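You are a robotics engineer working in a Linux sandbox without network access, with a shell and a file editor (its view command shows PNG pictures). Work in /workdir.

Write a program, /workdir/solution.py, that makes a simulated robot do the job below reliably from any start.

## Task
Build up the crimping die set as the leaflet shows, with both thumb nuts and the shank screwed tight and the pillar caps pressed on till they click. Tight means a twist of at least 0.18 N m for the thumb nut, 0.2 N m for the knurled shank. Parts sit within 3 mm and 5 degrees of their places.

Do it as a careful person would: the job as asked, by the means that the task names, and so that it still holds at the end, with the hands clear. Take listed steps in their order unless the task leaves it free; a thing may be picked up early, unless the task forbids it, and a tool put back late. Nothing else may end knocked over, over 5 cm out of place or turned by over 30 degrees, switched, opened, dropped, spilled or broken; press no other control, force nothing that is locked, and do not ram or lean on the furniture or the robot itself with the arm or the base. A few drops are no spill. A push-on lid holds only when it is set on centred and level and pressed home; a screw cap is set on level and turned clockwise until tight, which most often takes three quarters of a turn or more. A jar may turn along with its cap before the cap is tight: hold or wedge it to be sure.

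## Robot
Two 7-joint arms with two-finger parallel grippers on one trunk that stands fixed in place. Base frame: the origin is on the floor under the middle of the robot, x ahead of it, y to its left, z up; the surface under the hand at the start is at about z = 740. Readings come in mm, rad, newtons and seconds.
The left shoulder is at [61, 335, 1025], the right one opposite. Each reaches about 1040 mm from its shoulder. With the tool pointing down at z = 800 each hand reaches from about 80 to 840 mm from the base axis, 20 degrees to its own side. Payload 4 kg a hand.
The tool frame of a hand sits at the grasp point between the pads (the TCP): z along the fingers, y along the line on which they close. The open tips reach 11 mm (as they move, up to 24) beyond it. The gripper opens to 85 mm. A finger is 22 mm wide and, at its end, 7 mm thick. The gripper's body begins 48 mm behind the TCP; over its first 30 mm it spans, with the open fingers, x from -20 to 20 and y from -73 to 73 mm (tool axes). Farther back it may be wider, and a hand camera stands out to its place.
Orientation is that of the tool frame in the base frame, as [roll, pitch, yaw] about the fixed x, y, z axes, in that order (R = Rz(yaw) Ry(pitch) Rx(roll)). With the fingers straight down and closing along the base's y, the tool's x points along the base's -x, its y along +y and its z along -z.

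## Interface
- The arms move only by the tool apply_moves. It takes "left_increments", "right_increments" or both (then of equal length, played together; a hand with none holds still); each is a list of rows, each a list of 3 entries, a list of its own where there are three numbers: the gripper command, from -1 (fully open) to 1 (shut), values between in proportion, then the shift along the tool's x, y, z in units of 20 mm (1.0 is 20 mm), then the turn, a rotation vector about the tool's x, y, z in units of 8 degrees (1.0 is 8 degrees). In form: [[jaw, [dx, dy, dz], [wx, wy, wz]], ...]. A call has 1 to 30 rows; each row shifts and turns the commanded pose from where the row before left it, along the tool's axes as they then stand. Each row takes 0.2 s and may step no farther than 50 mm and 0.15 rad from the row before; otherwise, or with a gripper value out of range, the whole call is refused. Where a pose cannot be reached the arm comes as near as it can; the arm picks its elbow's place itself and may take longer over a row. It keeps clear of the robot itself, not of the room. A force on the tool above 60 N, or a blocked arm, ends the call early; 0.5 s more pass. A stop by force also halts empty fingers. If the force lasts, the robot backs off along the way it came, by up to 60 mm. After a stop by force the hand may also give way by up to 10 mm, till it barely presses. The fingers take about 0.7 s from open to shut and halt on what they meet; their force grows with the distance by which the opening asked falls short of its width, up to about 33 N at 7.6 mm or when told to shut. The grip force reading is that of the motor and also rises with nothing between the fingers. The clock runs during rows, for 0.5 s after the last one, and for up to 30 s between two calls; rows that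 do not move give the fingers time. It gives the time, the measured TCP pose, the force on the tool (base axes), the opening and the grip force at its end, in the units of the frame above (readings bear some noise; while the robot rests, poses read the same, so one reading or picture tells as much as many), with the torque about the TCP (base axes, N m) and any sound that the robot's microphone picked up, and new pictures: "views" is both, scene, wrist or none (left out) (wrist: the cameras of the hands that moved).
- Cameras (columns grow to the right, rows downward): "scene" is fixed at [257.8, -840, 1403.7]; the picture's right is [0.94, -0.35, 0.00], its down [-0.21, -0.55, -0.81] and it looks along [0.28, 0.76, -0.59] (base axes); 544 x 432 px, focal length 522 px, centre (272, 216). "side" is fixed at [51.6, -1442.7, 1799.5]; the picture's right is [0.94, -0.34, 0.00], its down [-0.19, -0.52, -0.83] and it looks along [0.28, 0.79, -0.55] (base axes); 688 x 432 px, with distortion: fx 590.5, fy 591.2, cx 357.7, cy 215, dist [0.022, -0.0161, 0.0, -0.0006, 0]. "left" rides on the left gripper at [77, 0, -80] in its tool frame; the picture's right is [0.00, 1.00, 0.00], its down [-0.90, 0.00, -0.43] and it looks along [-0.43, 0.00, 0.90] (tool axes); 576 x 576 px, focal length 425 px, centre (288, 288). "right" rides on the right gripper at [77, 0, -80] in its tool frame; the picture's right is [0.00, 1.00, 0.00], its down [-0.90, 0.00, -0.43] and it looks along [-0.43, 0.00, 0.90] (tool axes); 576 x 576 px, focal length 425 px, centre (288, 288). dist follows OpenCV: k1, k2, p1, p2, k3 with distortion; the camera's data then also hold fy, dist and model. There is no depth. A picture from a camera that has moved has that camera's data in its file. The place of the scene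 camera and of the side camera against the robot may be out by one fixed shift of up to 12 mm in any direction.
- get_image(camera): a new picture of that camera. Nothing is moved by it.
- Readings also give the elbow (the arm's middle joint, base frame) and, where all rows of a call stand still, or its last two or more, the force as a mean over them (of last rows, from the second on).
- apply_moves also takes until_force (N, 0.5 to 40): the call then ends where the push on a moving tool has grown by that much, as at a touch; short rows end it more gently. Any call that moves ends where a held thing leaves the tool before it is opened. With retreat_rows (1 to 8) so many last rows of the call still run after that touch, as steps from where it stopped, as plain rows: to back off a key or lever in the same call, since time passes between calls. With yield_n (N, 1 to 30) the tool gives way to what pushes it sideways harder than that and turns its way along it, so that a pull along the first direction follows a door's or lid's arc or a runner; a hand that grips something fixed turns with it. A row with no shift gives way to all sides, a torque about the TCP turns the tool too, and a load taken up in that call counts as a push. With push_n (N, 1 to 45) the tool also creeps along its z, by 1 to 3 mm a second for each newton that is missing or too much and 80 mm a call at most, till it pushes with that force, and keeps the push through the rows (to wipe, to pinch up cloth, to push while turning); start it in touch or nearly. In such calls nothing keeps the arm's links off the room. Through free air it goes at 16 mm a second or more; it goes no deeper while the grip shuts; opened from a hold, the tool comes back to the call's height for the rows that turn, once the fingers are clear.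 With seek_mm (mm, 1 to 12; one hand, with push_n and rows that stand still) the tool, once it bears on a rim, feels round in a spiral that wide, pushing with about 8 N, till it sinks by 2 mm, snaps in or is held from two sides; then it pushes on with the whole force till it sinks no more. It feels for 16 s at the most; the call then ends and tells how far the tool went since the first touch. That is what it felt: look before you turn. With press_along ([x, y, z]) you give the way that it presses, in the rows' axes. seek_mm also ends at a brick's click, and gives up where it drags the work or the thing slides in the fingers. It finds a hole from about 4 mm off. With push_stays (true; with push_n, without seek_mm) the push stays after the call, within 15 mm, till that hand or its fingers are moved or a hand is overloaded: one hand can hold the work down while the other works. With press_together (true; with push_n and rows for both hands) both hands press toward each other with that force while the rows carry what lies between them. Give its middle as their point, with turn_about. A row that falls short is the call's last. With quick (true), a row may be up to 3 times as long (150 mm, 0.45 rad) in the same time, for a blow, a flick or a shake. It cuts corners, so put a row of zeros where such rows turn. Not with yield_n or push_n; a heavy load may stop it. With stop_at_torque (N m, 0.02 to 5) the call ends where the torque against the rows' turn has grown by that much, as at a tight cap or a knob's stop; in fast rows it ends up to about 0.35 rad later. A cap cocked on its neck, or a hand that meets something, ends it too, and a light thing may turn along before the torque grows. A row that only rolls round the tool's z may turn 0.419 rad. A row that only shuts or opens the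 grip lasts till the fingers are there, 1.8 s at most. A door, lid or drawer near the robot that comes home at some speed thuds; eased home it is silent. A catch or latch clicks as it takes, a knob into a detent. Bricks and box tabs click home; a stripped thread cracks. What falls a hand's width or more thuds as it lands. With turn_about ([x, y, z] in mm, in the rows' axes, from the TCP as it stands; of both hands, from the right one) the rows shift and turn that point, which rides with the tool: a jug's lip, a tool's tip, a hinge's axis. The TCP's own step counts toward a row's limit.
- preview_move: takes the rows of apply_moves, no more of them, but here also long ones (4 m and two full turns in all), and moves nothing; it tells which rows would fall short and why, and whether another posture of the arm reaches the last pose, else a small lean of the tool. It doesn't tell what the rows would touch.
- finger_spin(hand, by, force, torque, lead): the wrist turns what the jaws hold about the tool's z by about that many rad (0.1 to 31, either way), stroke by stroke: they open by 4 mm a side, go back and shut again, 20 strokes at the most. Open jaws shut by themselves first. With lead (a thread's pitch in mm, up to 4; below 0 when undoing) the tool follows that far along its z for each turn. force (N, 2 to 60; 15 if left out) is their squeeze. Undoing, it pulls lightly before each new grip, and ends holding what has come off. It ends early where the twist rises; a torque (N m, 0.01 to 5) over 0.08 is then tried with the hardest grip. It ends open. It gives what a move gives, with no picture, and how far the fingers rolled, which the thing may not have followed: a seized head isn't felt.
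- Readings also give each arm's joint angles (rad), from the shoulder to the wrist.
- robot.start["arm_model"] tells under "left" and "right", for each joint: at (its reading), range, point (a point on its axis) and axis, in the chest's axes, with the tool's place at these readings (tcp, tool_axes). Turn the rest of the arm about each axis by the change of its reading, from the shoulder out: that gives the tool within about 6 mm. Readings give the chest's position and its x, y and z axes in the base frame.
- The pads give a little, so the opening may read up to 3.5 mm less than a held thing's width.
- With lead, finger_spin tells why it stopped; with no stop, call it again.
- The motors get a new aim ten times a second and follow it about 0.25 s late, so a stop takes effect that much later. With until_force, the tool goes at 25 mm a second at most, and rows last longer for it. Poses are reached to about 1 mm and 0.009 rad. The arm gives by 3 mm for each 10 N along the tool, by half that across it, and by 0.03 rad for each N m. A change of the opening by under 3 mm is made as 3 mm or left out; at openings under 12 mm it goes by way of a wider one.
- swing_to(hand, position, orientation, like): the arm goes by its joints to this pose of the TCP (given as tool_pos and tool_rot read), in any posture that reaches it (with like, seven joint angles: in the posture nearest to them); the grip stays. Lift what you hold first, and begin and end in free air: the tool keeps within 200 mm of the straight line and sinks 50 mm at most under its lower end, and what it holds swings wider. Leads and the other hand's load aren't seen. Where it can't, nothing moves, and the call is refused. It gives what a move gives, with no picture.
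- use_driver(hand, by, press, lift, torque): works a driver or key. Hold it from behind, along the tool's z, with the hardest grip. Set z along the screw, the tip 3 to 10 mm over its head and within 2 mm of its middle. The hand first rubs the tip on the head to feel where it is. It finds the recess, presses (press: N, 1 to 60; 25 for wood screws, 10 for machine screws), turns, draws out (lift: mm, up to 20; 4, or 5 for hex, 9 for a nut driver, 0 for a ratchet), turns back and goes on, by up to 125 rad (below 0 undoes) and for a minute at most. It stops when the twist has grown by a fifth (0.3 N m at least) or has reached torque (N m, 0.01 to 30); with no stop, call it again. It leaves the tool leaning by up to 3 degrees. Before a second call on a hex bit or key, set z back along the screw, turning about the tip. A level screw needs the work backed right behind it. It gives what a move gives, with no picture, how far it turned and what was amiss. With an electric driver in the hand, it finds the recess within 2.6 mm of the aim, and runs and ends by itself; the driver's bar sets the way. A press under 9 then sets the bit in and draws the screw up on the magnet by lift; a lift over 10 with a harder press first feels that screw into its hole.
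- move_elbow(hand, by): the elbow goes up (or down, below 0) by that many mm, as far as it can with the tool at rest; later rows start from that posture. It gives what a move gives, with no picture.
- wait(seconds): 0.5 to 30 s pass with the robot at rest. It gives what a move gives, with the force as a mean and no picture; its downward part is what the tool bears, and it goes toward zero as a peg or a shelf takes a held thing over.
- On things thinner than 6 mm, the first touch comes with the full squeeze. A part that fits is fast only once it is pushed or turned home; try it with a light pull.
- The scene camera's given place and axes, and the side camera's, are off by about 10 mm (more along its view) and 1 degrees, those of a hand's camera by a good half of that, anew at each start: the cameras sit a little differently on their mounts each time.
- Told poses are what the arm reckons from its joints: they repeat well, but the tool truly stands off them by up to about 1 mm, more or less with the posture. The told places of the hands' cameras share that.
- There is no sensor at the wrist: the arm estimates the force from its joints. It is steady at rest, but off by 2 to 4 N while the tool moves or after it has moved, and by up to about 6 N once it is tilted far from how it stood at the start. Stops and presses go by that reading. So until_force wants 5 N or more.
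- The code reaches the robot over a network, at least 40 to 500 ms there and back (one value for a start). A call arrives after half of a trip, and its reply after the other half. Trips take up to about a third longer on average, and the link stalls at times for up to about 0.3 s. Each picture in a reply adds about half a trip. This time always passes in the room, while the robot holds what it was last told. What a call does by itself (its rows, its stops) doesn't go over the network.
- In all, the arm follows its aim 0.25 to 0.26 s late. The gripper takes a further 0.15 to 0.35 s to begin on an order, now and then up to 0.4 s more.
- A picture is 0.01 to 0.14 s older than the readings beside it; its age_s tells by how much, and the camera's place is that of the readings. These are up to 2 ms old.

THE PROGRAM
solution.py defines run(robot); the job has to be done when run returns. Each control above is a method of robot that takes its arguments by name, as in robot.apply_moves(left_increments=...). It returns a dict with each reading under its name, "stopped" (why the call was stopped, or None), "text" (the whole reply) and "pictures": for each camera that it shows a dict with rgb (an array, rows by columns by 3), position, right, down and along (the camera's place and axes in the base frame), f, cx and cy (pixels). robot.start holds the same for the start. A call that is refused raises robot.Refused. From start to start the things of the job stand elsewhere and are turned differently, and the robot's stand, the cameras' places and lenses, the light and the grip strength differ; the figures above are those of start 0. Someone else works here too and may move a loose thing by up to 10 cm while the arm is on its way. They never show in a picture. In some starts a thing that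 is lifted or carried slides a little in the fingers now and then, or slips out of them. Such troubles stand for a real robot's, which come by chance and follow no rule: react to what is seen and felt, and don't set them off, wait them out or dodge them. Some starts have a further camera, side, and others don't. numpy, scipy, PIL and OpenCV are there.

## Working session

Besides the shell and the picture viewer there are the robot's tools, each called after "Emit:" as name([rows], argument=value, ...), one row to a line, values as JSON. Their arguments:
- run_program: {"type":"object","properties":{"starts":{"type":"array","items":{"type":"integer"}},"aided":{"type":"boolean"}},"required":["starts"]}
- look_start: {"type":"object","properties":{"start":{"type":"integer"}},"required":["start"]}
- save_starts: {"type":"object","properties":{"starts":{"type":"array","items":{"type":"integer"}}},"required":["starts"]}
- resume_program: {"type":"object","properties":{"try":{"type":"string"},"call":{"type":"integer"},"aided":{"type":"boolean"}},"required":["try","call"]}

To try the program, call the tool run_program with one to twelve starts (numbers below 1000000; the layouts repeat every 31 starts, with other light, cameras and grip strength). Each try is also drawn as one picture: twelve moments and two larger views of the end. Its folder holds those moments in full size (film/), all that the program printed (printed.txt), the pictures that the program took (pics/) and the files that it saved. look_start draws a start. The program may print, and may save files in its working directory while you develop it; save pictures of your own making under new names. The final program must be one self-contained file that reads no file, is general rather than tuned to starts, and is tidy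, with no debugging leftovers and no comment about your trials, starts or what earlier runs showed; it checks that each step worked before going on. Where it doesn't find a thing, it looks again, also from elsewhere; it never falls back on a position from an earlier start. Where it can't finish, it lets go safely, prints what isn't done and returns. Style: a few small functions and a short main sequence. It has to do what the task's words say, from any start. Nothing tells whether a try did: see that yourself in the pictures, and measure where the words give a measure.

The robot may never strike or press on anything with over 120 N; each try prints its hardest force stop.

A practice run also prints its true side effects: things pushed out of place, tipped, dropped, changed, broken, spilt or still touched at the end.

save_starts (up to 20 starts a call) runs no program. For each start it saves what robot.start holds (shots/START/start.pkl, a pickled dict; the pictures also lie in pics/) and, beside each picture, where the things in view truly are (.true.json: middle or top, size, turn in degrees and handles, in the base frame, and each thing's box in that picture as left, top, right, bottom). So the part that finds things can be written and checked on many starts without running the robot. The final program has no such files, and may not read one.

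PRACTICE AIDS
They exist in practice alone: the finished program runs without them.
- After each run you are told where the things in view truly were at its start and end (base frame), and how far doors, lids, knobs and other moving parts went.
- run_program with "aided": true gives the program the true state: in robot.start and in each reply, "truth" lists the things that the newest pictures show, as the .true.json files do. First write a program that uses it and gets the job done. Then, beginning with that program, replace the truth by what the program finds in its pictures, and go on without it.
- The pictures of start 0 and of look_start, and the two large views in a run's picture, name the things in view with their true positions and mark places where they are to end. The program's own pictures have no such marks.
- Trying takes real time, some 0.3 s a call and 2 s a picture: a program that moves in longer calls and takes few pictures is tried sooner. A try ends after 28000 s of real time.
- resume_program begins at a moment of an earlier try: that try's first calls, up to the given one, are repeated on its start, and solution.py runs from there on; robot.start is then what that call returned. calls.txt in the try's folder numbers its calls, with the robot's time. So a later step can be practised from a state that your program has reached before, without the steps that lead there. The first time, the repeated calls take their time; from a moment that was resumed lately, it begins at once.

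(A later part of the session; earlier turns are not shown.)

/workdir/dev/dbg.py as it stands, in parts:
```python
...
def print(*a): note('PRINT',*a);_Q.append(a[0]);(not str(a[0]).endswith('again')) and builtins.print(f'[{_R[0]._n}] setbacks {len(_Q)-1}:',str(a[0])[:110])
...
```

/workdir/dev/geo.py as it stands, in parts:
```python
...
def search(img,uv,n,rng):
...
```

```bash
cd /workdir/dev; cat src/30_arm.py src/40_calib.py src/50_bench.py
```

```text
# ---------------------------------------------------------------- the arms

DOWN = turn("y", 180)                   # fingers down, the camera on the robot's side
WIDE, SHUT = 85.0, 0.0
HIGH = 1060.0                           # the hands rest and look round at this height
UPPER_ARM, FOREARM, WRIST = 421, 314, 309.5     # shoulder to elbow to wrist to TCP
ARM_SPAN = 255, 727                     # how near to the shoulder and how far from it the wrist may be


class Setback(Exception):
    """Something did not work out; what comes next has to start with a fresh look."""


def glide(start, end, step=30.0, about=0.0):
    """Evenly spaced poses after start up to end, turning about the vertical by roughly about."""
    _, _, z, w = Rotation.from_matrix(end[:3, :3] @ start[:3, :3].T).as_quat(canonical=True)
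    yaw = about + (np.degrees(2 * np.arctan2(z, w)) - about + 180) % 360 - 180
    tilt, way = offset(turn("z", yaw) @ start, end) * (0, 0, 0, 1, 1, 1), (end - start)[:3, 3]
    count = int(max(norm(way) / step, (abs(yaw) + norm(tilt)) / 8)) + 1
    return [moved_to(turn("z", s * yaw) @ start @ nudge(s * tilt), start[:3, 3] + s * way)
            for s in np.arange(1, count + 1) / count]


class Arm:
    def __init__(self, robot, side):
        self.robot, self.side, self.sign = robot, side, 1 if side == "left" else -1
        self.reply, self.sounds = robot.start, ""
        joints = robot.start["arm_model"][side]["point"]
        self.shoulder = np.add(robot.start["chest position"], [*joints[0][:2], joints[1][2]])
        self.aim, self.jaws = self.pose, WIDE       # what the arm and the gripper were last told
        self.mount_error = np.eye(4)
        self.rest = shift(420, self.sign * 400, HIGH) @ turn("z", self.sign * 90) @ DOWN

    def reading(self, name):
        return self.reply[f"{self.side}_{name}"]

    @property
    def pose(self):
        return frame(self.reading("tool_pos"), Rotation.from_euler("xyz", self.reading("tool_rot")))

    @property
    def opening(self):
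        return self.reading("width")

    def stretch(self, pose):
        """From the shoulder to the wrist."""
        return pose[:3, 3] - WRIST * pose[:3, 2] - self.shoulder

    def twist(self, pose):
        """Roughly how far the wrist is rolled from the middle of its range, which is half a turn each way."""
        x, y, _ = self.stretch(pose)
        return np.degrees(np.arctan2(-pose[0, 1], pose[1, 1]) - np.arctan2(y, x)) % 360 - 180

    def bend(self, pose):
        """Roughly how far the hand is bent down from the forearm; at 0 the wrist would flip over."""
        stretch = self.stretch(pose)
        span, outward = norm(stretch), unit(stretch * (1, 1, 0))
        corner = np.arccos(np.clip((FOREARM ** 2 + span ** 2 - UPPER_ARM ** 2) / (2 * FOREARM * span), -1, 1))
        return np.degrees(np.arctan2(-pose[2, 2], pose[:3, 2] @ outward) + np.arcsin(stretch[2] / span) - corner)

    def reaches(self, pose):
        return ARM_SPAN[0] < norm(self.stretch(pose)) < ARM_SPAN[1] and abs(self.twist(pose)) < 160 and self.bend(pose) > 3

    def strain(self, pose):
        return (abs(self.twist(pose)) / 150 + max(0, norm(self.stretch(pose)) - 670) / 30
                + max(0, 20 - self.bend(pose)) / 4)

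    def drawn_in(self, pose):
        """The pose, shifted level and rolled by as little as brings it within reach."""
        *level, rise = self.stretch(pose)
        least, most = np.sqrt(np.maximum(np.square(ARM_SPAN) - rise ** 2, 0))
        pose = shift(*(np.clip(norm(level), least, most) - norm(level)) * unit(np.array(level))) @ pose
        return pose @ turn("z", self.twist(pose) - np.clip(self.twist(pose), -165, 165))

    def path(self, start, end):
        """The straightest way between two poses that the arm's reach and the wrist's range allow."""
        end = self.drawn_in(end)
        return [self.drawn_in(pose) for pose in glide(start, end, about=self.twist(end) - self.twist(start))]

    def rows(self, poses):
        """The rows through the poses, rounded as the robot rounds them, and the pose they lead to."""
        jaw, aim, rows = float(np.clip(1 - 2 * self.jaws / WIDE, -1, 1)), self.aim, []
        for pose in poses:
            way, roll = np.split(offset(aim, pose), 2)
            way, roll = way.round(1), roll.round(2)
            aim = aim @ nudge(np.r_[way, roll])
            rows.append([jaw, (way / 20).tolist(), (roll / 8).tolist()])
        return {f"{self.side}_increments": rows}, aim

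    def can_follow(self, legs):
        """Whether the robot says that the arm can go through each of the lists of poses in turn."""
        rows, _ = self.rows([part[-1] for leg in legs for part in np.array_split(leg, 30 // len(legs)) if len(part)])
        try:
            return "fall short" not in self.robot.preview_move(**rows)["text"]
        except self.robot.Refused:
            return False

    def follow(self, poses, **options):
        """Moves through the poses; tells why the arm stopped early, or None."""
        poses = [pose for start, end in zip([self.aim, *poses], poses) for pose in glide(start, end, 45)]
        for first in range(0, len(poses), 30):
            rows, aim = self.rows(poses[first:first + 30])
            self.reply = self.robot.apply_moves(**rows, **options)
            self.sounds += self.reply.get("heard", "")
            self.aim = self.pose if self.reply["stopped"] or "push_n" in options else aim
            if self.reply["stopped"]:
                break
        if "left the tool" in (self.reply["stopped"] or ""):
            raise Setback(f"a part slipped out of the {self.side} hand")
        return self.reply["stopped"]

    def fly(self, poses):
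        """Moves through free air, checks that the hand arrives, and mends a small miss."""
        for way in (poses, poses[-1:]):
            stopped = self.follow([*way, way[-1]])
            miss, skew = map(norm, np.split(offset(self.aim, self.pose), 2))
            if stopped or (miss > 4 and norm(self.reading("force")) > 9):
                raise Setback(f"the {self.side} hand met something")
            if miss < 1.2 and skew < 1.2:
                return
            note("miss", miss, skew)
            self.aim = self.pose if skew > 1.2 else moved_to(self.aim, self.pose[:3, 3])
        if miss + skew > 8:
            raise Setback(f"the {self.side} hand fell short")

    def lower(self, depth, force=7, step=2.5):
        """Goes straight down by depth or until it feels the force; tells whether it was stopped."""
        above = self.aim
        stopped = self.follow(glide(above, shift(z=-depth) @ above, step), until_force=force)
        if stopped and "row's line" in stopped:
            self.aim = shift(z=self.pose[2, 3] - above[2, 3]) @ above
        return bool(stopped)

    def push_down(self, force, **options):
        self.follow([self.aim] * 25, push_n=force, press_along=(-self.aim[2, :3]).tolist(), **options)

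    def grip(self, opening):
        self.jaws = opening
        self.follow([self.aim])

    def look(self):
        self.follow([self.aim])
        return View(self, self.robot.get_image(camera=self.side)["pictures"][self.side])

    def swing(self, pose, bend):
        """Swings to the pose with the elbow up and the wrist bent so far; tells whether it could."""
        try:
            self.reply = self.robot.swing_to(
                hand=self.side, position=pose[:3, 3].tolist(), like=np.radians([0, 10, 0, 95, 0, bend, 100]).tolist(),
                orientation=Rotation.from_matrix(pose[:3, :3]).as_euler("xyz").tolist())
        except self.robot.Refused:
            return False
        self.aim = pose if norm(offset(pose, self.pose)) < 5 else self.pose
        return True

    def park(self):
        """Swings, from above the work, to the resting place; a wrist that has flipped is straightened first."""
        wrist = shift(*self.rest[:3, 3]) @ shift(z=WRIST)
        if not self.swing(self.rest, 75):
            self.swing(wrist @ turn("y", -70) @ inv(wrist) @ self.rest, 5)
            self.swing(self.rest, 75)


# ---------------------------------------------------------------- calibration

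TABLE = 740.0       # roughly; the calibration measures it


def viewpoint(spot, yaw, tilt=0, distance=270):
    """The tool pose that has spot in the middle of the hand camera's picture."""
    return shift(*spot) @ turn("z", yaw) @ DOWN @ turn("y", -tilt) @ shift(0.43 * distance - 77, 0, 80 - 0.9 * distance)


def sight_shoe(view, pixels, yaws=None):
    """The shoe as one picture shows it, whatever the error of the camera's mount; else None."""
    for depth_error in (0, -12, 12):
        rough = best_overlay(SHOE, UPRIGHT, view, pixels, TABLE + depth_error, yaws)
        shoe = fit(rough, [view], freedom=(30, 30, 10, 1, 1, 20), reaches=(14, 10, 6, 4, 2.5, 2, 2))
        if support(shoe, [view]) > 0.62:
            return shoe
    return None


def find_shoe(arms):
    for (x, y), arm in itertools.product([(520, 80), (600, 0), (600, 200), (400, 200)], arms):
        arm.fly(arm.path(arm.aim, shift(x, arm.sign * y, HIGH) @ DOWN))
        view = arm.look()
        arm.park()
        for paint, pixels, area in patches(view, [], TABLE):
            if paint == "grey" and 9000 < area < 50000 and (shoe := sight_shoe(view, pixels)):
                return shoe
    raise Setback("the die shoe was not found")


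def solve_mount(arm, sightings, shoe):
    """Sets the arm's mount error so that all sightings put the shoe in one place, and gives that shoe."""
    marks = []
    for view, seen in sightings:
        points, pixels, _ = view.edges(seen)
        marks.append((view, placed(inv(seen.pose), points[::20]), pixels[::20]))

    def shoe_pose(guess):
        return shift(*guess[6:8], TABLE + guess[8]) @ turn("z", guess[9])

    def misfit(guess):
        arm.mount_error = nudge(guess[:6])
        errors = [view.project(placed(shoe_pose(guess), points)) - pixels for view, points, pixels in marks]
        return np.r_[np.vstack(errors).ravel() / 3, guess[:3] / 8, guess[3:6] / 0.6, guess[8] / 0.3]

    best = least_squares(misfit, np.r_[np.zeros(6), shoe.pose[:2, 3], 0, heading(shoe.pose)]).x
    arm.mount_error = nudge(best[:6])
    return Thing(SHOE, shoe_pose(best))


def calibrate(arm, shoe):
    """Looks at the shoe from all round to learn how the arm's camera really sits."""
    views = []
    for yaw, tilt, x, y in ((0, 20, 0, 0), (0, 0, -20, 70), (0, 0, -20, -70), (90, 0, 0, 0), (180, 0, 0, 0), (270, 0, 0, 0)):
        spot = shoe.pose[:3, 3] + (x, arm.sign * y, 20)
        arm.fly(arm.path(arm.aim, viewpoint(spot, arm.sign * yaw, tilt)))
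        views.append(arm.look())
    arm.park()
    for needed in (2, 5):
        sightings = [(view, seen) for view in views
                     if (seen := sight_shoe(view, view.project(shoe.points), [heading(shoe.pose)]))]
        if len(sightings) < needed:
            raise Setback(f"the {arm.side} hand's camera could not be calibrated on the shoe")
        shoe = solve_mount(arm, sightings, shoe)
    return shoe


# ---------------------------------------------------------------- the bench

LOOKOUTS = ((350, 400), (520, 420), (690, 400), (690, 120), (520, 120), (350, 120))


def find_leaflet(views, floor, cell=3):
    """The leaflet's board and foot, from where its long lower edge ends the view of the mat."""
    spots = np.stack(np.mgrid[600:1200:cell, -800:800:cell, floor:floor + 1], -1)[:, :, 0]
    mat, hidden = np.zeros((2, *spots.shape[:2]), bool)
    for view in views:
        pixels = np.float32(view.project(spots))
        for ground, mask in ((mat, view.paints["mat"]), (hidden, ~view.paints["mat"])):
            ground |= cv2.remap(np.uint8(mask & ~view.cover([view.fingers], 12)), pixels, None, cv2.INTER_NEAREST) > 0
    around = np.stack(np.mgrid[-240:241:cell, -240:241:cell, :1], -1)[:, :, 0]
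    matches = []
    for yaw in range(-30, 31, 2):
        x, y, _ = np.moveaxis(placed(turn("z", -yaw), around), 2, 0)
        pattern = np.where((x > 0) & (abs(y) < 210), -1, 1) * ((abs(x) < 25) & (abs(y) < 235))
        score = cv2.filter2D(np.where(mat, 1.0, -1.0 * hidden), -1, pattern / np.count_nonzero(pattern))
        matches.append((score.max(), shift(*spots.reshape(-1, 3)[score.argmax()]) @ turn("z", yaw)))
    score, pose = max(matches, key=lambda match: match[0])
    return [Thing(FOOT, pose), Thing(BOARD, pose @ turn("y", -63))] if score > 0.5 else []


def best_views(thing, views, others, count=4):
    """The nearest few of the views that show most of a thing."""
    points = thing.points[::5]
    near = sorted(views, key=lambda view: norm(view.eye - thing.middle))
    return list(itertools.islice((view for view in near if view.shows(points, others).mean() > 0.6), count))


def identify(kinds, view, pixels, views, known, floor):
    """The resting thing that explains a patch of one picture best in all pictures, or None."""
    best, most = None, 0
    for kind in kinds:
        for attitude in (UPRIGHT, *kind.tumbles):
            thing = best_overlay(kind, attitude, view, pixels, floor)
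            if witnesses := best_views(thing, views, known):
                thing = fit(fit(thing, [view], known, reaches=(3, 2)), witnesses, known)
                score = evidence(thing, witnesses, known)
                if score > most and likeness(thing, witnesses, known) > 0.47:
                    best, most = thing, score
    return best


def strange_edges(view, known):
    """A picture's edge maps without the edges of the known things."""
    mask = np.zeros(view.edge_maps.shape, np.uint8)
    for thing in known:
        _, pixels, normals = view.edges(thing, known)
        columns, rows = np.round(pixels).astype(int).T
        mask[(compass(normals) + [[-1], [0], [1]]) % 8, rows, columns] = 1
    mask = np.array([cv2.dilate(layer, np.ones((5, 5), np.uint8)) for layer in mask]) > 0
    mask |= view.cover([view.fingers], 10) | view.cover([thing for thing in known if thing.shape.radius < 40], 1)
    return np.float32(view.edge_maps * ~mask)


def rough_poses(kind, views, maps, die_set):
    """For each way that a part might lie on the die set: how well it overlays the maps where it does so best, and the part there."""
    shoe = die_set[0]
    grid = np.mgrid[-150:151:2.5, -110:111:2.5, :1].reshape(3, -1).T @ shoe.pose[:3, :3].T
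    levels = {round(thing.pose[2, 3] + 2 * thing.shape.boxes[0][1][2]) for thing in die_set if thing.shape.radius > 40}
    maps = [np.array([cv2.GaussianBlur(layer, (0, 0), 1.5) for layer in layers]) for layers in maps]
    leaning = [turn("y", 12), turn("y", 25), turn("y", 40), turn("x", 30), turn("x", 60)] if kind in BARS else []
    for attitude, level in itertools.product((UPRIGHT, *kind.tumbles, *leaning), {shoe.bottom, *levels}):
        for yaw in range(0, 360, 360 if kind.round and abs(attitude[2, 2]) > 0.99 else int(400 / kind.shape.radius)):
            thing, scores = resting(kind, turn("z", yaw) @ attitude, *shoe.pose[:2, 3], level), 0
            for view, layers in zip(views, maps):
                points, _, normals = view.edges(thing)
                some = slice(None, None, len(points) // 30 + 1)
                at = np.clip(view.project(points[some] + grid[:, None]) + 0.5, 0, 2 * view.centre).astype(int)
                scores += layers[compass(normals[some]), at[..., 1], at[..., 0]].sum(1) / (len(points[some]) + 1)
            yield scores.max(), Thing(kind, shift(*grid[scores.argmax()]) @ thing.pose)


def search_die_set(kind, views, known, die_set):
    """A part that has fallen on the die set or against it, however it lies; else None."""
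    maps = [strange_edges(view, known) for view in views]
    dice = np.random.default_rng(0)

    def refined(thing):
        thing, score = fit(thing, views, known, (10, 10, 10, 30, 30, 30), reaches=(8, 5, 3, 2)), 0
        for view, layers in zip(views, maps):
            _, pixels, normals = view.edges(thing, known)
            columns, rows = np.round(pixels).astype(int).T
            score += layers[compass(normals), rows, columns].sum()
        solid = all(thing.gap(other, 1) > -4.5 for other in known)
        return solid * min(2 * score, score + evidence(thing, views, known)), thing

    def jiggled(thing):
        step = dice.normal(size=6) * np.repeat([2.5, 300 / kind.shape.radius], 3)
        return Thing(kind, shift(*thing.middle) @ nudge(step) @ shift(*-thing.middle) @ thing.pose)

    best = [refined(thing) for _, thing in nlargest(30, rough_poses(kind, views, maps, die_set), itemgetter(0))]
    for keep in (12, 8, 6, 4, 3, 2):
        best = [max([leader] + [refined(jiggled(leader[1])) for _ in range(4)], key=itemgetter(0))
                for leader in nlargest(keep, best, itemgetter(0))]
    score, thing = max(best, key=itemgetter(0))
    note("die set search", thing.middle, lean(thing.pose), score, support(thing, views, known))
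    return thing if score > 3 * kind.shape.radius and support(thing, views, known) > 0.45 else None


class Bench:
    """What is known of the work place, and the ways through it."""

    def __init__(self, arms):
        self.arms, self.shoe = arms, find_shoe(arms)
        for arm in arms:
            self.shoe = calibrate(arm, self.shoe)
        self.floor = self.shoe.pose[2, 3]
        self.leaflet, self.built, self.loose = [], [], []

    def things(self, but=None):
        return [thing for thing in (self.shoe, *self.built, *self.loose, *self.leaflet) if thing is not but]

    def loose_parts(self):
        return [thing for thing in self.loose if thing.kind in PARTS]

    def stands(self, thing):
        """Whether a thing stands on the table the right way up."""
        return lean(thing.pose) < 3 and thing.bottom < self.floor + 2

    def missing(self):
        return [kind for kind in (STAND, *PARTS) if sum(thing.kind is kind for thing in self.things()) < kind.count]

    def raised(self, tool, load=None):
        """The pose, raised until the hand and its load (given in the tool frame) clear the die set."""
        bottom = min(hand(tool, SHUT).bottom, Thing(load.kind, tool @ load.pose).bottom if load else np.inf)
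        top = max(thing.points[:, 2].max() for thing in (self.shoe, *self.built))
        return shift(z=max(0, top + 15 - bottom)) @ tool

    def route(self, arm, start, end, load=None):
        """Three legs: straight up, across (bowing round the leaflet if need be), and straight down."""
        direct = [self.raised(pose, load) for pose in arm.path(self.raised(start, load), self.raised(end, load))]
        for bow in (0, 60, 120, 180):
            across = [shift(x=-bow * np.sin(angle)) @ pose for angle, pose in zip(np.linspace(np.pi, 0, len(direct)), direct)]
            if all(hand(pose, WIDE).gap(thing) > 8 for pose in across[::2] for thing in self.leaflet):
                break
        legs = glide(start, self.raised(start, load), 20), across, glide(across[-1], end, 20)
        return [[arm.drawn_in(pose) for pose in leg] for leg in legs]

    def travel(self, arm, end, load=None):
        for other in self.arms:
            if other is not arm:
                self.withdraw(other)
        arm.fly(sum(self.route(arm, arm.aim, end, load), []))

    def withdraw(self, arm):
        if norm(offset(arm.rest, arm.aim)) > 10:
            arm.follow(sum(self.route(arm, arm.aim, arm.rest), []))
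            arm.park()

    def looks(self, arm, poses):
        """Pictures from those of the poses that are clear of the leaflet."""
        views = []
        for pose in map(arm.drawn_in, poses):
            if all(hand(pose, WIDE).gap(thing) > 15 for thing in self.leaflet):
                self.travel(arm, self.raised(pose))
                arm.jaws = WIDE
                views.append(arm.look())
        return views

    def close_looks(self, spot):
        arm = min(self.arms, key=lambda arm: norm(arm.shoulder - spot))
        return self.looks(arm, [viewpoint(spot, arm.sign * yaw) for yaw in (20, 80, 140, 280)])

    def take_stock(self, views):
        """Adds the loose things that the pictures show and that are not known yet."""
        for view in views:
            for paint, pixels, area in patches(view, self.things(), self.floor):
                kinds = [kind for kind in (STAND, *PARTS)
                         if kind.paint == paint and 0.1 * kind.shape.radius ** 2 < area < 20000]
                thing = identify(kinds, view, pixels, views, self.things(), self.floor)
                if thing and all(thing.gap(other) > -2 for other in self.things()):
                    self.loose.append(thing)

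    def find_fallen(self, goal):
        """Looks on the die set for the part that was bound for goal, which may also be in its place."""
        views, known = self.close_looks(self.shoe.pose[:3, 3] + (0, 0, 40)), self.things()
        part = max((fit(Thing(goal.kind, shift(z=up) @ goal.pose), views, known, (0.5, 0.5, 2, 0.3, 0.3, 1)) for up in (0, 3, 6)),
                   key=lambda thing: evidence(thing, views, known))
        note("at goal?", offset(goal.pose, part.pose), support(part, views, known), evidence(part, views, known))
        if support(part, views, known) < 0.6:
            part = search_die_set(goal.kind, views, known, [self.shoe, *self.built])
        self.loose += [part] if part else []

    def survey(self, goal=None):
        """Finds all loose things afresh, from more sides while some are missing."""
        former, self.loose, views = self.loose, [], []
        for yaw in (0, 70, 270):
            for arm in self.arms:
                views += self.looks(arm, [shift(x, arm.sign * y, HIGH) @ turn("z", arm.sign * (yaw + y / 12)) @ DOWN
                                          for x, y in LOOKOUTS])
            self.leaflet = self.leaflet or find_leaflet(views, self.floor)
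            self.take_stock(views)
            for thing in self.loose[:]:
                moved = former and all(norm(thing.middle - other.middle) > 3 for other in former)
                others = self.things(but=thing)
                if moved or lean(thing.pose) > 5 or likeness(thing, best_views(thing, views, others), others) < 0.6:
                    self.loose.remove(thing)
                    self.take_stock(self.close_looks(thing.middle))
            if goal and goal.kind in self.missing():
                self.find_fallen(goal)
            if not self.missing():
                break
        for arm in self.arms:
            self.withdraw(arm)
```

```bash
cd /workdir/dev; cat src/60_plan.py; cat rec.py dbg.py; ls /workdir /workdir/runs 2>/dev/null | head -80
```

```text
# ---------------------------------------------------------------- planning

@dataclass
class Step:
    kind: Kind
    places: list            # in the shoe's frame
    grip: float             # the height on the part at which the pads bear
    lead_in: float          # how far above its place the part meets what guides it
    sunk: float = 0.0       # how deep it sits in what surrounds it
    proud: float = 0.0      # how far above its place it rests until it is screwed or pressed down
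    torque: float = 0.0     # N m, for a part that is screwed


LEAFLET = (
    Step(ANVIL, pair(22, 18, 12), grip=15, lead_in=8, sunk=8),
    Step(GUIDE, [(0, -32, 20)], grip=7, lead_in=22),
    Step(NUT, pair(40, -32, 30), grip=13, lead_in=12, proud=6, torque=0.18),
    Step(SPRING, pair(70, 18, 20), grip=34, lead_in=75),
    Step(PLATE, [(0, 18, 65)], grip=10, lead_in=30),
    Step(PUNCH, pair(22, 18, 43), grip=43, lead_in=36, sunk=36),
    Step(BACKING, [(0, 18, 89)], grip=7, lead_in=22),
    Step(SHANK, [(0, 18, 99)], grip=20, lead_in=12, proud=7.5, torque=0.2),
    Step(CAP, pair(70, 18, 83), grip=13, lead_in=12, proud=1.2),
)
STEPS = {step.kind: step for step in LEAFLET}
HOVER = 45                  # how far above a part the hand stops for a last look
TOPPLING = turn("x", 52)    # a bar that is let go like this sinks flat on the table


@dataclass
class Move:
    """One carry of a loose part."""
    part: Thing
    arm: Arm
    hold: np.ndarray        # the tool in the part's frame
    start: Thing
    end: Thing
    fits: bool              # whether it ends on the die set; else on the table
    spare: float            # how much wider than the part the jaws open to take it
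    cost: float

    @property
    def load(self):
        return Thing(self.part.kind, inv(self.hold))

    @property
    def width(self):
        return width_between_pads(self.part.kind, self.hold)

    def room_from(self, thing):
        return min(hand(end.pose @ self.hold, self.width + self.spare).gap(thing) for end in (self.start, self.end))


def by_faces(axes):
    """Whether a hand with these axes in a part's frame has its pads on the part's top and bottom."""
    return abs(axes[2, 1]) > 0.9


def width_between_pads(kind, hold):
    points = kind.shape.points
    return np.ptp(points[points[:, 1] > points[:, 1].max() - 12, 2] if by_faces(hold) else points @ hold[:3, 1])


def grip_point(kind, axes):
    """Where the pads bear, in the part's frame."""
    if by_faces(axes):
        return 0, kind.shape.points[:, 1].max() - 4, width_between_pads(kind, axes) / 2
    return 0, 0, STEPS[kind].grip if axes[2, 2] < 0.3 else 2 * kind.shape.middle[2] - STEPS[kind].grip


def backed(tool, distance):
    """The tool, drawn back upward in the plane of its pads."""
    return shift(*distance * unit((0, 0, 1) - tool[2, 1] * tool[:3, 1])) @ tool


def deepest_hold(kind, axes, stands):
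    """The hold along axes that has the grip point deepest between the pads while the finger tips stay
    off the ground at each stand (a pose of the part, and how deep it is sunk there); else None."""
    grounds = [(pose, Thing(kind, pose).bottom + sunk) for pose, sunk in stands]
    pads, width = shift(*grip_point(kind, axes)) @ axes, width_between_pads(kind, axes)
    outline = np.array([(*corner, 0) for corner in corners(0, 0, 22, width + 22)])
    bites = itertools.product(np.arange(8, 1.9, -0.5), sorted(range(-9, 10), key=abs))
    for depth, aside in sorted(bites, key=lambda bite: -min(bite[0], 11 - abs(bite[1]))):
        tips = pads @ shift(aside, 0, depth)
        if all(placed(pose @ tips, outline)[:, 2].min() > ground + 1.8 for pose, ground in grounds):
            return tips @ shift(z=-tip_reach(width))
    return None


def awkwardness(bench, arm, thing, hold, opening, others, rise):
    """How awkward it is to come straight down on a thing from rise above it; infinite where it cannot be done."""
    tool = thing.pose @ hold
    if not arm.reaches(tool) or not arm.reaches(shift(z=rise) @ tool):
        return np.inf
    near = [other for other in others if other.distance(tool[None, :3, 3]) < 250]
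    lowest = hand(tool, opening)
    if lowest.bottom < bench.floor + 1 or any(lowest.gap(other) < 1 for other in near):
        return np.inf
    top = bench.raised(tool, Thing(thing.kind, inv(hold)))
    way_up = [hand(arm.drawn_in(pose), opening) for pose in (shift(z=6) @ tool, *glide(tool, top, 50)[:-1])]
    room = min([12] + [rising.gap(other) for rising in way_up for other in near])
    eye = placed(tool, np.array([77, 0, -80]))
    hidden = sum(other.hides(thing.points[::4] + (0, 0, 10), eye, 3).mean() for other in near)
    return 20 / room + 5 * hidden + arm.strain(tool) if room > 1 else np.inf


def easiest(bench, arm, things, hold, opening, others, rise=HOVER):
    costs = [awkwardness(bench, arm, thing, hold, opening, others, rise) for thing in things]
    return min(costs), things[np.argmin(costs)]


def from_above(things, axes):
    """Those of the things to which a hand with these axes in their frame comes from above, and its least slant."""
    rising = np.array([(thing.pose @ axes)[2, :3] for thing in things])
    good = (rising[:, 2] < -0.5) & (abs(rising[:, 1]) < min(0.63, abs(rising[:, 1]).min() + 0.1))
    return list(itertools.compress(things, good)), np.degrees(np.arccos(min(1, -rising[good, 2].min(initial=0))))


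def grips(part, ends, exact):
    """Each way to turn the hand to a part: its least slant, the part, the hand's axes in the part's frame, and the
    poses of the part that suit them at start and end. Unless exact, the hand may also lean sideways or be off centre."""
    variants = [(0, UPRIGHT)] if exact else [(0, UPRIGHT), (36, turn("x", -6)), (36, turn("x", 6))]
    middles = (0, -28, 28) if part.kind in BARS and not exact else (0,)
    all_round = itertools.product([UPRIGHT] if part.kind.round else [UPRIGHT, turn("z", 90)], range(-175, 181, 5))
    on_faces = itertools.product([turn("x", -90), turn("x", -90) @ turn("z", 180)], range(-40, 41, 10))
    twins = part.twins()
    for facing, tilt in (*all_round, *on_faces):
        axes = facing @ DOWN @ turn("y", tilt)
        (starts, first), (stops, last) = from_above(twins, axes), from_above(ends, axes)
        if starts and stops and width_between_pads(part.kind, axes) < WIDE - 15:
            for (extra, variant), middle in itertools.product(variants, middles):
                yield round(max(first, last)) + extra + abs(middle), part, shift(middle) @ axes @ variant, starts, stops


def moves_with(bench, grip, fits, obstacles):
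    slant, part, axes, starts, stops = grip
    step, width = STEPS[part.kind], width_between_pads(part.kind, axes)
    others = [thing for thing in obstacles if thing is not part]
    for arm, sunk in itertools.product(bench.arms, (0,) if bench.stands(part) else (0, 4, 8)):
        hold = deepest_hold(part.kind, axes, [(starts[0].pose, sunk), (stops[0].pose, step.sunk * fits)])
        if hold is None:
            continue
        for spare in (14, 7):
            taking, start = easiest(bench, arm, starts, hold, width + spare, others)
            if taking < np.inf:
                setting, end = easiest(bench, arm, stops, hold, width + 8, others, step.lead_in + 14 if fits else HOVER)
                if setting < np.inf:
                    yield Move(part, arm, hold, start, end, fits, spare, taking + setting + 28 / spare + slant / 4 + sunk)


def possible_moves(bench, parts, ends, fits, obstacles):
    """The moves that bring one of the parts to one of the ends, roughly the easiest first."""
    waiting, by_slant = [], itemgetter(0)
    ways = sorted((grip for part in parts for grip in grips(part, ends, fits)), key=by_slant)
    for slant, alike in itertools.groupby(ways, key=by_slant):
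        waiting += [move for grip in alike for move in moves_with(bench, grip, fits, obstacles)]
        waiting.sort(key=lambda move: move.cost)
        while waiting and waiting[0].cost < 14 + slant / 3:
            yield waiting.pop(0)
    yield from waiting


def first_feasible(bench, moves):
    """The first of the moves that the robot says it can make, or None."""
    for move in itertools.islice(moves, 30):
        take, leave = move.start.pose @ move.hold, move.end.pose @ move.hold
        legs = bench.route(move.arm, move.arm.aim, take) + bench.route(move.arm, take, leave, move.load)
        if move.arm.can_follow(legs):
            return move
    return None


def free_spots(bench):
    """Spots on the table that both arms reach with ease, the roomiest first."""
    def room(spot):
        return min(130, *(thing.distance(np.array([[*spot, bench.floor]])) for thing in bench.things()))

    spots = itertools.product(range(380, 541, 40), range(-160, 161, 40))
    return sorted(spots, key=lambda spot: norm(np.subtract(spot, (480, 0))) / 10 - room(spot))


def ways_to_rest(kind, attitude, spot, floor):
    """A part resting at a spot in each direction and, if it lies, with each of its like sides up."""
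    rolls = range(0, 360, 360 if attitude is UPRIGHT else 90 if kind.round else 180)
    return [resting(kind, turn("z", yaw) @ attitude @ turn("z", roll), *spot, floor)
            for yaw in range(0, 360, 30) for roll in rolls]


def moves_aside(bench, parts, obstacles):
    """The moves that leave one of the parts on a free spot of the table, and no less upright."""
    for part in parts:
        attitudes = (UPRIGHT, TOPPLING) if part.kind in BARS else (UPRIGHT, *part.kind.tumbles)
        attitudes = [attitude for attitude in attitudes if -115 < lean(attitude) - lean(part.pose) < 10]
        for attitude, spot in itertools.product(attitudes, free_spots(bench)[:9:3]):
            ends = ways_to_rest(part.kind, attitude, spot, bench.floor)
            if ends := [end for end in ends if all(end.gap(thing) > 10 for thing in bench.things(but=part))]:
                yield from itertools.islice(possible_moves(bench, [part], ends, False, obstacles), 5)


def hemmed_in(bench, part):
    """Whether a part will be hard to get at once the die set has grown beside it."""
    earlier = [goal for goal in goals(bench) if PARTS.index(goal.kind) < PARTS.index(part.kind)]
    if len(earlier) <= len(bench.built) or not bench.stands(part) or part.gap(bench.shoe, 110) == 110:
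        return False
    ends = [twin for goal in goals(bench) if goal.kind is part.kind for twin in goal.twins()[::3]]
    move = next(possible_moves(bench, [part], ends, True, [bench.shoe, *earlier, *bench.leaflet]), None)
    return not move or move.cost > 22


def goals(bench):
    return [Thing(step.kind, bench.shoe.pose @ shift(*place)) for step in LEAFLET for place in step.places]


def next_move(bench, goal):
    """A move that fits a part, or else one that prepares for it: it sets that part upright or within
    easier reach, or takes another out of the way."""
    hemmed = (part for part in bench.loose_parts() if goal.kind in (SPRING, PLATE) and hemmed_in(bench, part))
    if move := first_feasible(bench, moves_aside(bench, hemmed, bench.things())):
        return move
    parts = sorted((part for part in bench.loose if part.kind is goal.kind), key=lambda part: lean(part.pose))
    strays = [part for part in parts if part.gap(bench.shoe, 60) < 60 and not bench.stands(part)]
    ready = [part for part in parts if bench.stands(part) and not strays]
    fixed = [thing for thing in bench.things() if thing not in bench.loose_parts()]
    for fits, obstacles in itertools.product((True, False), (bench.things(), fixed)):
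        move = first_feasible(bench, possible_moves(bench, ready, goal.twins(), True, obstacles) if fits
                              else moves_aside(bench, strays or parts, obstacles))
        if move and obstacles is fixed:
            in_the_way = [part for part in bench.loose_parts() if part is not move.part and move.room_from(part) < 4]
            move = first_feasible(bench, moves_aside(bench, in_the_way, bench.things()))
        if move:
            return move
    raise Setback(f"no {goal.kind.name} " + ("can be taken where it lies" if parts else "was found"))




# ======== dev recorder
import pickle, time
np.set_printoptions(precision=2, suppress=True, linewidth=200, legacy='1.25')
class Rec:
    def __init__(s, robot):
        s._r = robot; s.start = robot.start; s.Refused = robot.Refused; s._n = 0
        s._f = open('rec.pkl', 'wb'); s._dump('start', {}, robot.start)
    def _dump(s, name, k, r):
        r = dict(r)
        if r.get('pictures'):
            r['pictures'] = {c: {a: b for a, b in p.items() if a != 'rgb'} for c, p in r['pictures'].items()}
        pickle.dump((name, k, r), s._f); s._f.flush()
    def __getattr__(s, name):
        def call(**k):
            r = getattr(s._r, name)(**k); s._n += 1; s._dump(name, k, r); s.last = r; return r
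        return call

import builtins
LOG=open('log.txt','w');_R=[None];_Q=[]
def note(*a): builtins.print(f'[{_R[0]._n if _R[0] else 0}]',*[round(float(x),2) if isinstance(x,float) else x for x in a],file=LOG,flush=True)
def print(*a): note('PRINT',*a);_Q.append(a[0]);(not str(a[0]).endswith('again')) and builtins.print(f'[{_R[0]._n}] setbacks {len(_Q)-1}:',str(a[0])[:110])
def brief(t): return f"{t.kind.name.split()[-1] if 'plate' not in t.kind.name else t.kind.name[:4]+'P'}{t.middle.round().astype(int).tolist()}"+(f'L{lean(t.pose):.0f}' if lean(t.pose)>3 else '')
def _wrap(owner,name,after):
    f=owner[name] if isinstance(owner,dict) else getattr(owner,name)
    def g(*a,**k):
        t=time.process_time();r=f(*a,**k);after(r,time.process_time()-t,*a);return r
    if isinstance(owner,dict): owner[name]=g
    else: setattr(owner,name,g)
G=run.__globals__
def _save(b): pickle.dump(dict(n=_R[0]._n,mount={a.side:a.mount_error for a in b.arms},aim={a.side:(a.aim,a.jaws) for a in b.arms},**{k:[(t.kind.name,t.pose) for t in v] for k,v in dict(shoe=[b.shoe],built=b.built,loose=b.loose,leaflet=b.leaflet).items()}),open('states.pkl','ab'))
def _sv(r,t,b,*a):
    note('SURVEY',round(t),'s',' '.join(map(brief,b.loose)),'missing',[k.name for k in b.missing()]);pickle.dump({a.side:(a.mount_error,b.shoe.pose) for a in b.arms},open('cal.pkl','wb'));_save(b)
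_wrap(Bench,'survey',_sv)
_wrap(Bench,'close_looks',lambda r,t,b,s:note('close looks',s,len(r)))
_wrap(G,'calibrate',lambda r,t,a,s:note('cal',a.side,offset(np.eye(4),a.mount_error),offset(np.eye(4),r.pose)[[0,1,2,5]]))
def _nm(m,t,b,goal):
    p=m.part;_save(b);note('== MOVE',brief(p),'->',brief(m.end),'FIT' if m.fits else 'STAGE',m.arm.side,'tilt',round(180-lean(m.hold)),'twist',round(m.arm.twist(m.start.pose@m.hold)),round(m.arm.twist(m.end.pose@m.hold)),'spare',m.spare,'cost',round(m.cost),'cpu',round(t))
_wrap(G,'next_move',_nm)
_wrap(G,'plan_strokes',lambda r,t,*a:note('strokes',r[0].side,'tilt',round(180-lean(r[1])),'sweep',r[2][-1]-r[2][0],'cpu',round(t)))
_wrap(Arm,'can_follow',lambda r,t,*a:r or note('preview no'))
_L=[0]
_wrap(G,'likeness',lambda r,t,*a:_L.__setitem__(0,r))
_wrap(G,'sighted',lambda r,t,b,a,th:note('sighted',offset(th.pose,r.pose)[[0,1,5]],_L[0],'w',a.opening,a.reading('grip_force')))
_run=run
def run(robot):
    _R[0]=Rec(robot);_run(_R[0])
def truth_of(thing,level):
    T=_R[0].last.get('truth')
    if isinstance(T,dict): T=T.get('things',T)
    try:
        t=min((t for t in T if t['name']==thing.kind.name),key=lambda t:norm(t['centre']-thing.middle))
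        return f"TRUE {((t['centre']-thing.middle)@level[:3,:3]).round(1)} tilt {t['tilt']}"
    except Exception as e: return ''
_ff=Bench.find_fallen
def _ff2(b,goal):
    _save(b);note('FALLEN',goal.kind.name);_ff(b,goal)
Bench.find_fallen=_ff2
/workdir:
__pycache__
dev
pics
runs
shots
solution.py
start0

/workdir/runs:
003_start0
004_start0
005_start0
006_start0
006_start18
006_start23
007_start13
007_start16
007_start18
007_start19
007_start2
007_start23
007_start25
007_start26
007_start29
007_start3
007_start7
007_start9
008_start0
009_start0
010_start0
011_start0
012_start0
013_start0
014_start1
014_start2
014_start3
014_start4
014_start5
014_start6
015_start2
016_start18
016_start4
017_start1
017_start10
017_start11
017_start12
017_start14
017_start15
017_start17
017_start20
017_start3
017_start5
017_start6
017_start8
018_start11
019_start0
019_start13
019_start16
019_start19
019_start2
019_start21
019_start7
019_start9
020_start22
020_start24
020_start27
020_start34
020_start37
020_start39
020_start41
020_start42
020_start48
020_start54
020_start56
020_start57
021_start42
022_start56
023_start56
024_start42
```

```bash
cd /workdir/runs; ls | tail -30; for d in 030_*; do echo "== $d"; grep -h -B1 -A1 ' flip ' $d/log.txt | awk '/flip/ && $3>0 {print prev; print} {prev=$0}' | cut -c1-150 | head -14; done
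```

```text
020_start34
020_start37
020_start39
020_start41
020_start42
020_start48
020_start54
020_start56
020_start57
021_start42
022_start56
023_start56
024_start42
025_start42
026_start54
027_start13
028_start7
029_start16
030_start28
030_start30
030_start31
030_start32
030_start33
030_start35
030_start36
030_start38
030_start40
030_start43
030_start44
030_start60
== 030_start28
[126] == MOVE anvil[553, 354, 751] -> anvil[685, 22, 763] FIT left tilt 0 twist -66 -64 spare 14 cost 9 cpu 0
[130] flip 37.25
== 030_start30
== 030_start31
== 030_start32
[733] == MOVE shank[724, 121, 756] -> shank[635, 51, 855] FIT left tilt 0 twist 2 -4 spare 14 cost 6 cpu 1
[737] flip 8.94
[740] == MOVE shank[724, 121, 756]L180 -> shank[420, 80, 753]L90 STAGE left tilt 135 twist -92 -17 spare 14 cost 19 cpu 1
[744] flip 3.12
[747] == MOVE shank[724, 122, 756] -> shank[635, 51, 855] FIT left tilt 0 twist 2 -4 spare 14 cost 6 cpu 1
[751] flip 9.63
[754] == MOVE shank[724, 121, 756]L180 -> shank[420, 80, 753]L90 STAGE left tilt 135 twist -92 -17 spare 14 cost 19 cpu 1
[758] flip 13.38
[761] == MOVE shank[724, 122, 756] -> shank[635, 51, 855] FIT left tilt 0 twist 2 -4 spare 14 cost 6 cpu 0
[765] flip 12.73
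[768] == MOVE shank[724, 121, 756]L180 -> shank[420, 80, 753]L90 STAGE left tilt 135 twist -92 -17 spare 14 cost 19 cpu 1
[772] flip 7.11
[775] == MOVE shank[724, 121, 756] -> shank[635, 51, 855] FIT left tilt 0 twist 2 -4 spare 14 cost 6 cpu 1
[779] flip 7.86
== 030_start33
== 030_start35
[97] == MOVE anvil[553, 215, 751] -> anvil[635, 72, 763] FIT left tilt 0 twist -65 -66 spare 14 cost 8 cpu 0
[101] flip 40.23
== 030_start36
== 030_start38
== 030_start40
== 030_start43
== 030_start44
== 030_start60
```

```bash
cd /workdir/runs; grep -h ' flip ' */log.txt | awk '{print $3}' | sort -n | awk '{a[NR]=$1} END {for(i=1;i<=NR;i+=int(NR/30)) printf "%s ", a[i]; print a[NR], NR}'; grep -l ' flip ' */log.txt | tr '\n' ' '; grep -c . 030_start32/log.txt; cat /workdir/dev/th.py | head -60
```

```text
-98.17 -80.44 -74.36 -72.03 -70.12 -68.32 -65.31 -63.61 -60.83 -55.51 -52.59 -50.22 -48.24 -46.28 -44.59 -42.68 -41.39 -37.22 -32.81 -22.04 -20.47 -17.73 -16.06 -14.78 -12.79 -11.33 -9.64 -6.35 0.69 7.11 13.2 41.67 67.91 283
019_start0/log.txt 019_start13/log.txt 019_start16/log.txt 019_start19/log.txt 019_start2/log.txt 019_start21/log.txt 019_start7/log.txt 019_start9/log.txt 020_start22/log.txt 020_start24/log.txt 020_start27/log.txt 020_start34/log.txt 020_start37/log.txt 020_start39/log.txt 020_start41/log.txt 020_start42/log.txt 020_start48/log.txt 020_start54/log.txt 020_start56/log.txt 020_start57/log.txt 030_start28/log.txt 030_start30/log.txt 030_start31/log.txt 030_start32/log.txt 030_start33/log.txt 030_start35/log.txt 030_start36/log.txt 030_start38/log.txt 030_start40/log.txt 030_start43/log.txt 030_start44/log.txt 030_start60/log.txt 180
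from load import *
K={k.name:k for k in (SHOE,STAND,BOARD,FOOT,*PARTS)}
def states(D):
    out=[]
    with open(D+'/states.pkl','rb') as f:
        while True:
            try: out.append(pickle.load(f))
            except EOFError: return out
def things(st,*keys): return [Thing(K[n],p) for k in keys for n,p in st[k]]
def view_at(V,call): return max((v for v in V if v.call<=call),key=lambda v:v.call)
class FakeRobot:
    Refused=Exception
    def __init__(s,start): s.start=start
def bench_at(D,call):
    R0=pickle.load(open(D+'/rec.pkl','rb'))[2];st=max((s for s in states(D) if s['n']<=call),key=lambda s:s['n'])
    b=Bench.__new__(Bench);b.arms=[Arm(FakeRobot(R0),n) for n in('right','left')]
    for a in b.arms: a.mount_error=st['mount'][a.side];a.aim=a.rest;a.can_follow=lambda legs:True
    b.shoe=things(st,'shoe')[0];b.floor=b.shoe.pose[2,3];b.built=things(st,'built');b.loose=things(st,'loose');b.leaflet=things(st,'leaflet')
    return b
def brief(t): return f"{t.kind.name.split()[-1] if 'plate' not in t.kind.name else t.kind.name[:4]+'P'}{t.middle.round().astype(int).tolist()}"+(f'L{lean(t.pose):.0f}' if lean(t.pose)>3 else '')
sol.note=lambda *a:None
def why(bench,arm,thing,hold,opening,others):
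    tool=thing.pose@hold
    if not arm.reaches(tool): return f'reach {norm(arm.stretch(tool)):.0f}/{arm.twist(tool):.0f}'
    up=bench.raised(tool,Thing(thing.kind,inv(hold)))
    if not arm.reaches(up): return f'reachup {norm(arm.stretch(up)):.0f}'
    if hand(tool,opening).bottom<bench.floor+1: return 'floor'
    g,o=min(((hand(tool,opening).gap(o),o.kind.name) for o in others))
    return f'{o.split()[-1]} {g:.1f}' if g<1 else 'OK'
def table(b,step,part,thing,sunk=0):
    for arm in b.arms:
      for tw in thing.twins()[::2 if thing.kind.round else 1]:
        row=[]
        for tilt in (-40,-20,-10,0,10,20,30,40):
            axes=DOWN@turn('y',tilt);hold=deepest_hold(step,axes,[(tw.pose,sunk)])
            row.append('nohold' if hold is None else why(b,arm,tw,hold,width_between_pads(part.kind,axes)+7,b.things(but=part)))
        print(arm.side,round(heading(tw.pose)),' | '.join(row))
def show(items,cols=3,sc=0.75):
    ims=[];C={}
    for D,call in items:
        if D not in C: C[D]=run_views('../runs/'+D)
        v=view_at(C[D],call);ims.append(label(draw(v,[],sc),f'{D} {v.call}'))
    mont(ims,cols)
```

```bash
cd /workdir/runs; python3 - <<'E'
import glob,re
for f in sorted(glob.glob('*/log.txt')):
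    L=open(f).read().splitlines()
    for i,l in enumerate(L):
        m=re.match(r'\[\d+\] flip (\S+)',l)
        if m and float(m[1])>-3 and 'start32' not in f:
            prev=[x for x in L[:i] if '== MOVE' in x][-1]
            nxt=([x for x in L[i:] if '== MOVE' in x]+[''])[0]
            print(f[:12],m[1],'|',prev[:75],'|',nxt[:60])
E
```

```text
019_start0/l 21.73 | [483] == MOVE anvil[636, -81, 766]L91 -> anvil[380, 40, 750]L90 STAGE right | [505] == MOVE anvil[463, -82, 751] -> anvil[635, -78, 763] F
019_start0/l 40.99 | [532] == MOVE anvil[378, 35, 750]L90 -> anvil[420, -120, 751] STAGE left ti | [540] == MOVE anvil[376, 30, 750]L90 -> anvil[420, -120, 751
019_start13/ 40.81 | [85] == MOVE anvil[511, 36, 751] -> anvil[685, 22, 763] FIT left tilt 0 twi | [144] == MOVE anvil[464, 67, 751] -> anvil[685, 22, 763] FIT
019_start19/ 12.18 | [253] == MOVE anvil[632, -51, 773]L87 -> anvil[460, 120, 750]L90 STAGE righ | [260] == MOVE anvil[631, -47, 773]L93 -> anvil[460, 120, 751
019_start19/ 11.89 | [260] == MOVE anvil[631, -47, 773]L93 -> anvil[460, 120, 751] STAGE left ti | [282] == MOVE anvil[628, 121, 751] -> anvil[635, -79, 763] F
019_start2/l 67.91 | [501] == MOVE nut[645, 219, 753]L90 -> nut[380, -120, 748] STAGE right tilt | [523] == MOVE nut[379, -120, 748]L180 -> nut[460, -80, 753]L
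019_start2/l 12.93 | [1203] == MOVE cap[653, -162, 751]L90 -> cap[420, 0, 751]L90 STAGE right ti | [1210] == MOVE cap[652, -162, 751]L90 -> cap[420, 0, 749] ST
019_start2/l 5.94 | [1210] == MOVE cap[652, -162, 751]L90 -> cap[420, 0, 749] STAGE right tilt  | [1218] == MOVE cap[653, -163, 751]L90 -> cap[420, 0, 751]L90
019_start2/l 9.48 | [1218] == MOVE cap[653, -163, 751]L90 -> cap[420, 0, 751]L90 STAGE right ti | [1225] == MOVE cap[653, -162, 751]L90 -> cap[420, 0, 749] ST
019_start2/l 2.82 | [1225] == MOVE cap[653, -162, 751]L90 -> cap[420, 0, 749] STAGE right tilt  | [1249] == MOVE cap[420, 0, 749]L180 -> cap[420, -160, 751]L9
019_start2/l 27.92 | [1225] == MOVE cap[653, -162, 751]L90 -> cap[420, 0, 749] STAGE right tilt  | [1249] == MOVE cap[420, 0, 749]L180 -> cap[420, -160, 751]L9
019_start2/l -1.31 | [1249] == MOVE cap[420, 0, 749]L180 -> cap[420, -160, 751]L90 STAGE right t | [1272] == MOVE cap[421, -160, 751]L90 -> cap[420, 0, 749] ST
019_start21/ 42.53 | [227] == MOVE anvil[499, -39, 751] -> anvil[635, 29, 763] FIT left tilt 0 t | [288] == MOVE anvil[415, -92, 751] -> anvil[635, 29, 763] FI
020_start24/ 51.1 | [137] == MOVE anvil[863, 170, 751] -> anvil[636, -121, 763] FIT left tilt 2 | [209] == MOVE anvil[902, 203, 751] -> anvil[380, 0, 751] STA
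020_start37/ 1.32 | [774] == MOVE shank[407, 183, 756] -> shank[635, 0, 855] FIT right tilt 0 t | [897] == MOVE cap[519, 29, 749] -> cap[635, 70, 832] FIT lef
020_start39/ 41.67 | [85] == MOVE anvil[541, 419, 751] -> anvil[635, 71, 763] FIT left tilt 0 tw | [144] == MOVE anvil[535, 232, 751] -> anvil[635, 71, 763] FI
020_start42/ -0.41 | [1082] == MOVE cap[662, -274, 749] -> cap[635, 20, 832] FIT right tilt 0 tw | [1119] == MOVE cap[668, -212, 749] -> cap[635, -120, 832] FI
020_start42/ -2.75 | [1119] == MOVE cap[668, -212, 749] -> cap[635, -120, 832] FIT right tilt 0  | 
020_start56/ 1.46 | [626] == MOVE shank[513, 537, 756] -> shank[634, 150, 855] FIT left tilt 0  | [687] == MOVE shank[520, 620, 756] -> shank[634, 150, 855] F
030_start28/ 37.25 | [126] == MOVE anvil[553, 354, 751] -> anvil[685, 22, 763] FIT left tilt 0 t | [214] == MOVE anvil[530, 270, 751] -> anvil[685, 22, 763] FI
030_start35/ 40.23 | [97] == MOVE anvil[553, 215, 751] -> anvil[635, 72, 763] FIT left tilt 0 tw | [169] == MOVE anvil[619, 197, 751] -> anvil[635, 72, 763] FI
```

```bash
cd /workdir/runs; grep -A6 '^\[126\] == MOVE' 030_start28/log.txt | cut -c1-170; grep -A5 '^\[97\] == MOVE' 030_start35/log.txt | cut -c1-170; python3 - <<'E'
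import glob,re,collections
D=collections.defaultdict(list)
for f in sorted(glob.glob('*/log.txt')):
    L=open(f).read().splitlines()
    for i,l in enumerate(L):
        m=re.match(r'\[\d+\] flip (\S+)',l)
        if m:
            prev=[x for x in L[:i] if '== MOVE' in x][-1]
            k=re.search(r'MOVE (\w+)\[[^\]]*\](L\d+)?',prev)
            D[k[1],(k[2] or '')[:2]].append(round(float(m[1])))
for k in sorted(D): print(k,sorted(D[k]))
E
```

```text
[126] == MOVE anvil[553, 354, 751] -> anvil[685, 22, 763] FIT left tilt 0 twist -66 -64 spare 14 cost 9 cpu 0
[130] flip 37.25
[130] PRINT the grooved anvil is not where it was expected; looking again
[184] close looks [ 498.85 -219.91  762.93] 4
[198] close looks [529.95 270.35 751.18] 4
[211] close looks [230.98 340.9  753.03] 4
[213] SURVEY 38 s backP[602, -219, 745] cap[674, -390, 749] stand[771, -220, 755] cap[792, -127, 749] guide[758, 134, 745] anvil[708, -148, 751] punch[726, -79, 763] nut[
[97] == MOVE anvil[553, 215, 751] -> anvil[635, 72, 763] FIT left tilt 0 twist -65 -66 spare 14 cost 8 cpu 0
[101] flip 40.23
[101] PRINT the grooved anvil is not where it was expected; looking again
[153] close looks [427.52  91.58 756.01] 4
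[166] close looks [619.08 197.22 751.31] 4
[168] SURVEY 30 s cap[672, -314, 749] backP[785, -282, 745] stand[722, -170, 755] punch[561, -89, 763] punch[612, -123, 763] puncP[742, -33, 763] nut[720, 108, 748] cap[4
('anvil', '') [-98, -85, -85, -83, -81, -81, -80, -78, -78, -77, -76, -76, -76, -75, -75, -74, -74, -74, -74, -74, -73, -73, -72, -72, -72, -71, -71, -71, -70, -70, -70, -70, -70, -70, -70, -69, -69, -69, -69, -69, -68, -68, -68, -67, -67, -66, -66, -65, -65, -65, -65, -65, -65, -64, -64, -64, -64, -64, -63, -63, -62, -62, -62, -61, -61, -61, -60, -60, -59, -58, -56, -55, -54, -54, -53, -51, -50, -48, -42, -36, 37, 40, 41, 42, 43, 51]
('anvil', 'L1') [-50]
('anvil', 'L8') [12]
('anvil', 'L9') [-93, -89, -81, -74, -68, -61, -57, -55, -54, -53, -52, -51, -51, -50, -44, -39, -21, -10, 12, 22, 41]
('cap', '') [-27, -26, -25, -23, -22, -21, -21, -21, -21, -21, -19, -18, -18, -18, -17, -17, -17, -16, -16, -16, -15, -15, -15, -15, -14, -14, -14, -13, -13, -12, -12, -12, -12, -12, -12, -11, -11, -10, -10, -10, -10, -10, -9, -9, -9, -8, -8, -7, -7, -3, 0]
('cap', 'L1') [-43, -1]
('cap', 'L9') [-6, -5, 3, 6, 9, 13, 28]
('nut', '') [-63, -56, -55, -53, -52, -52, -51, -51, -50, -50, -49, -49, -49, -49, -48, -48, -48, -48, -47, -47, -46, -46, -46, -46, -45, -45, -45, -45, -45, -45, -44, -44, -44, -43, -43, -43, -43, -43, -43, -42, -42, -42, -42, -42, -41, -41, -41, -41, -40, -40, -40, -39, -37, -37, -37, -36, -36, -33, -33, -33, -33, -32, -16, -16, -10]
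('nut', 'L1') [-72, -47]
('nut', 'L9') [-65, -48, -23, 68]
('shank', '') [-30, -25, -22, -21, -20, -20, -19, -19, -18, -18, -18, -17, -16, -16, -15, -15, -15, -15, -14, -14, -12, -11, -10, -8, -6, -6, -5, -4, 1, 1, 1, 5, 6, 8, 9, 10, 13]
('shank', 'L1') [3, 5, 7, 13, 13, 20]
```

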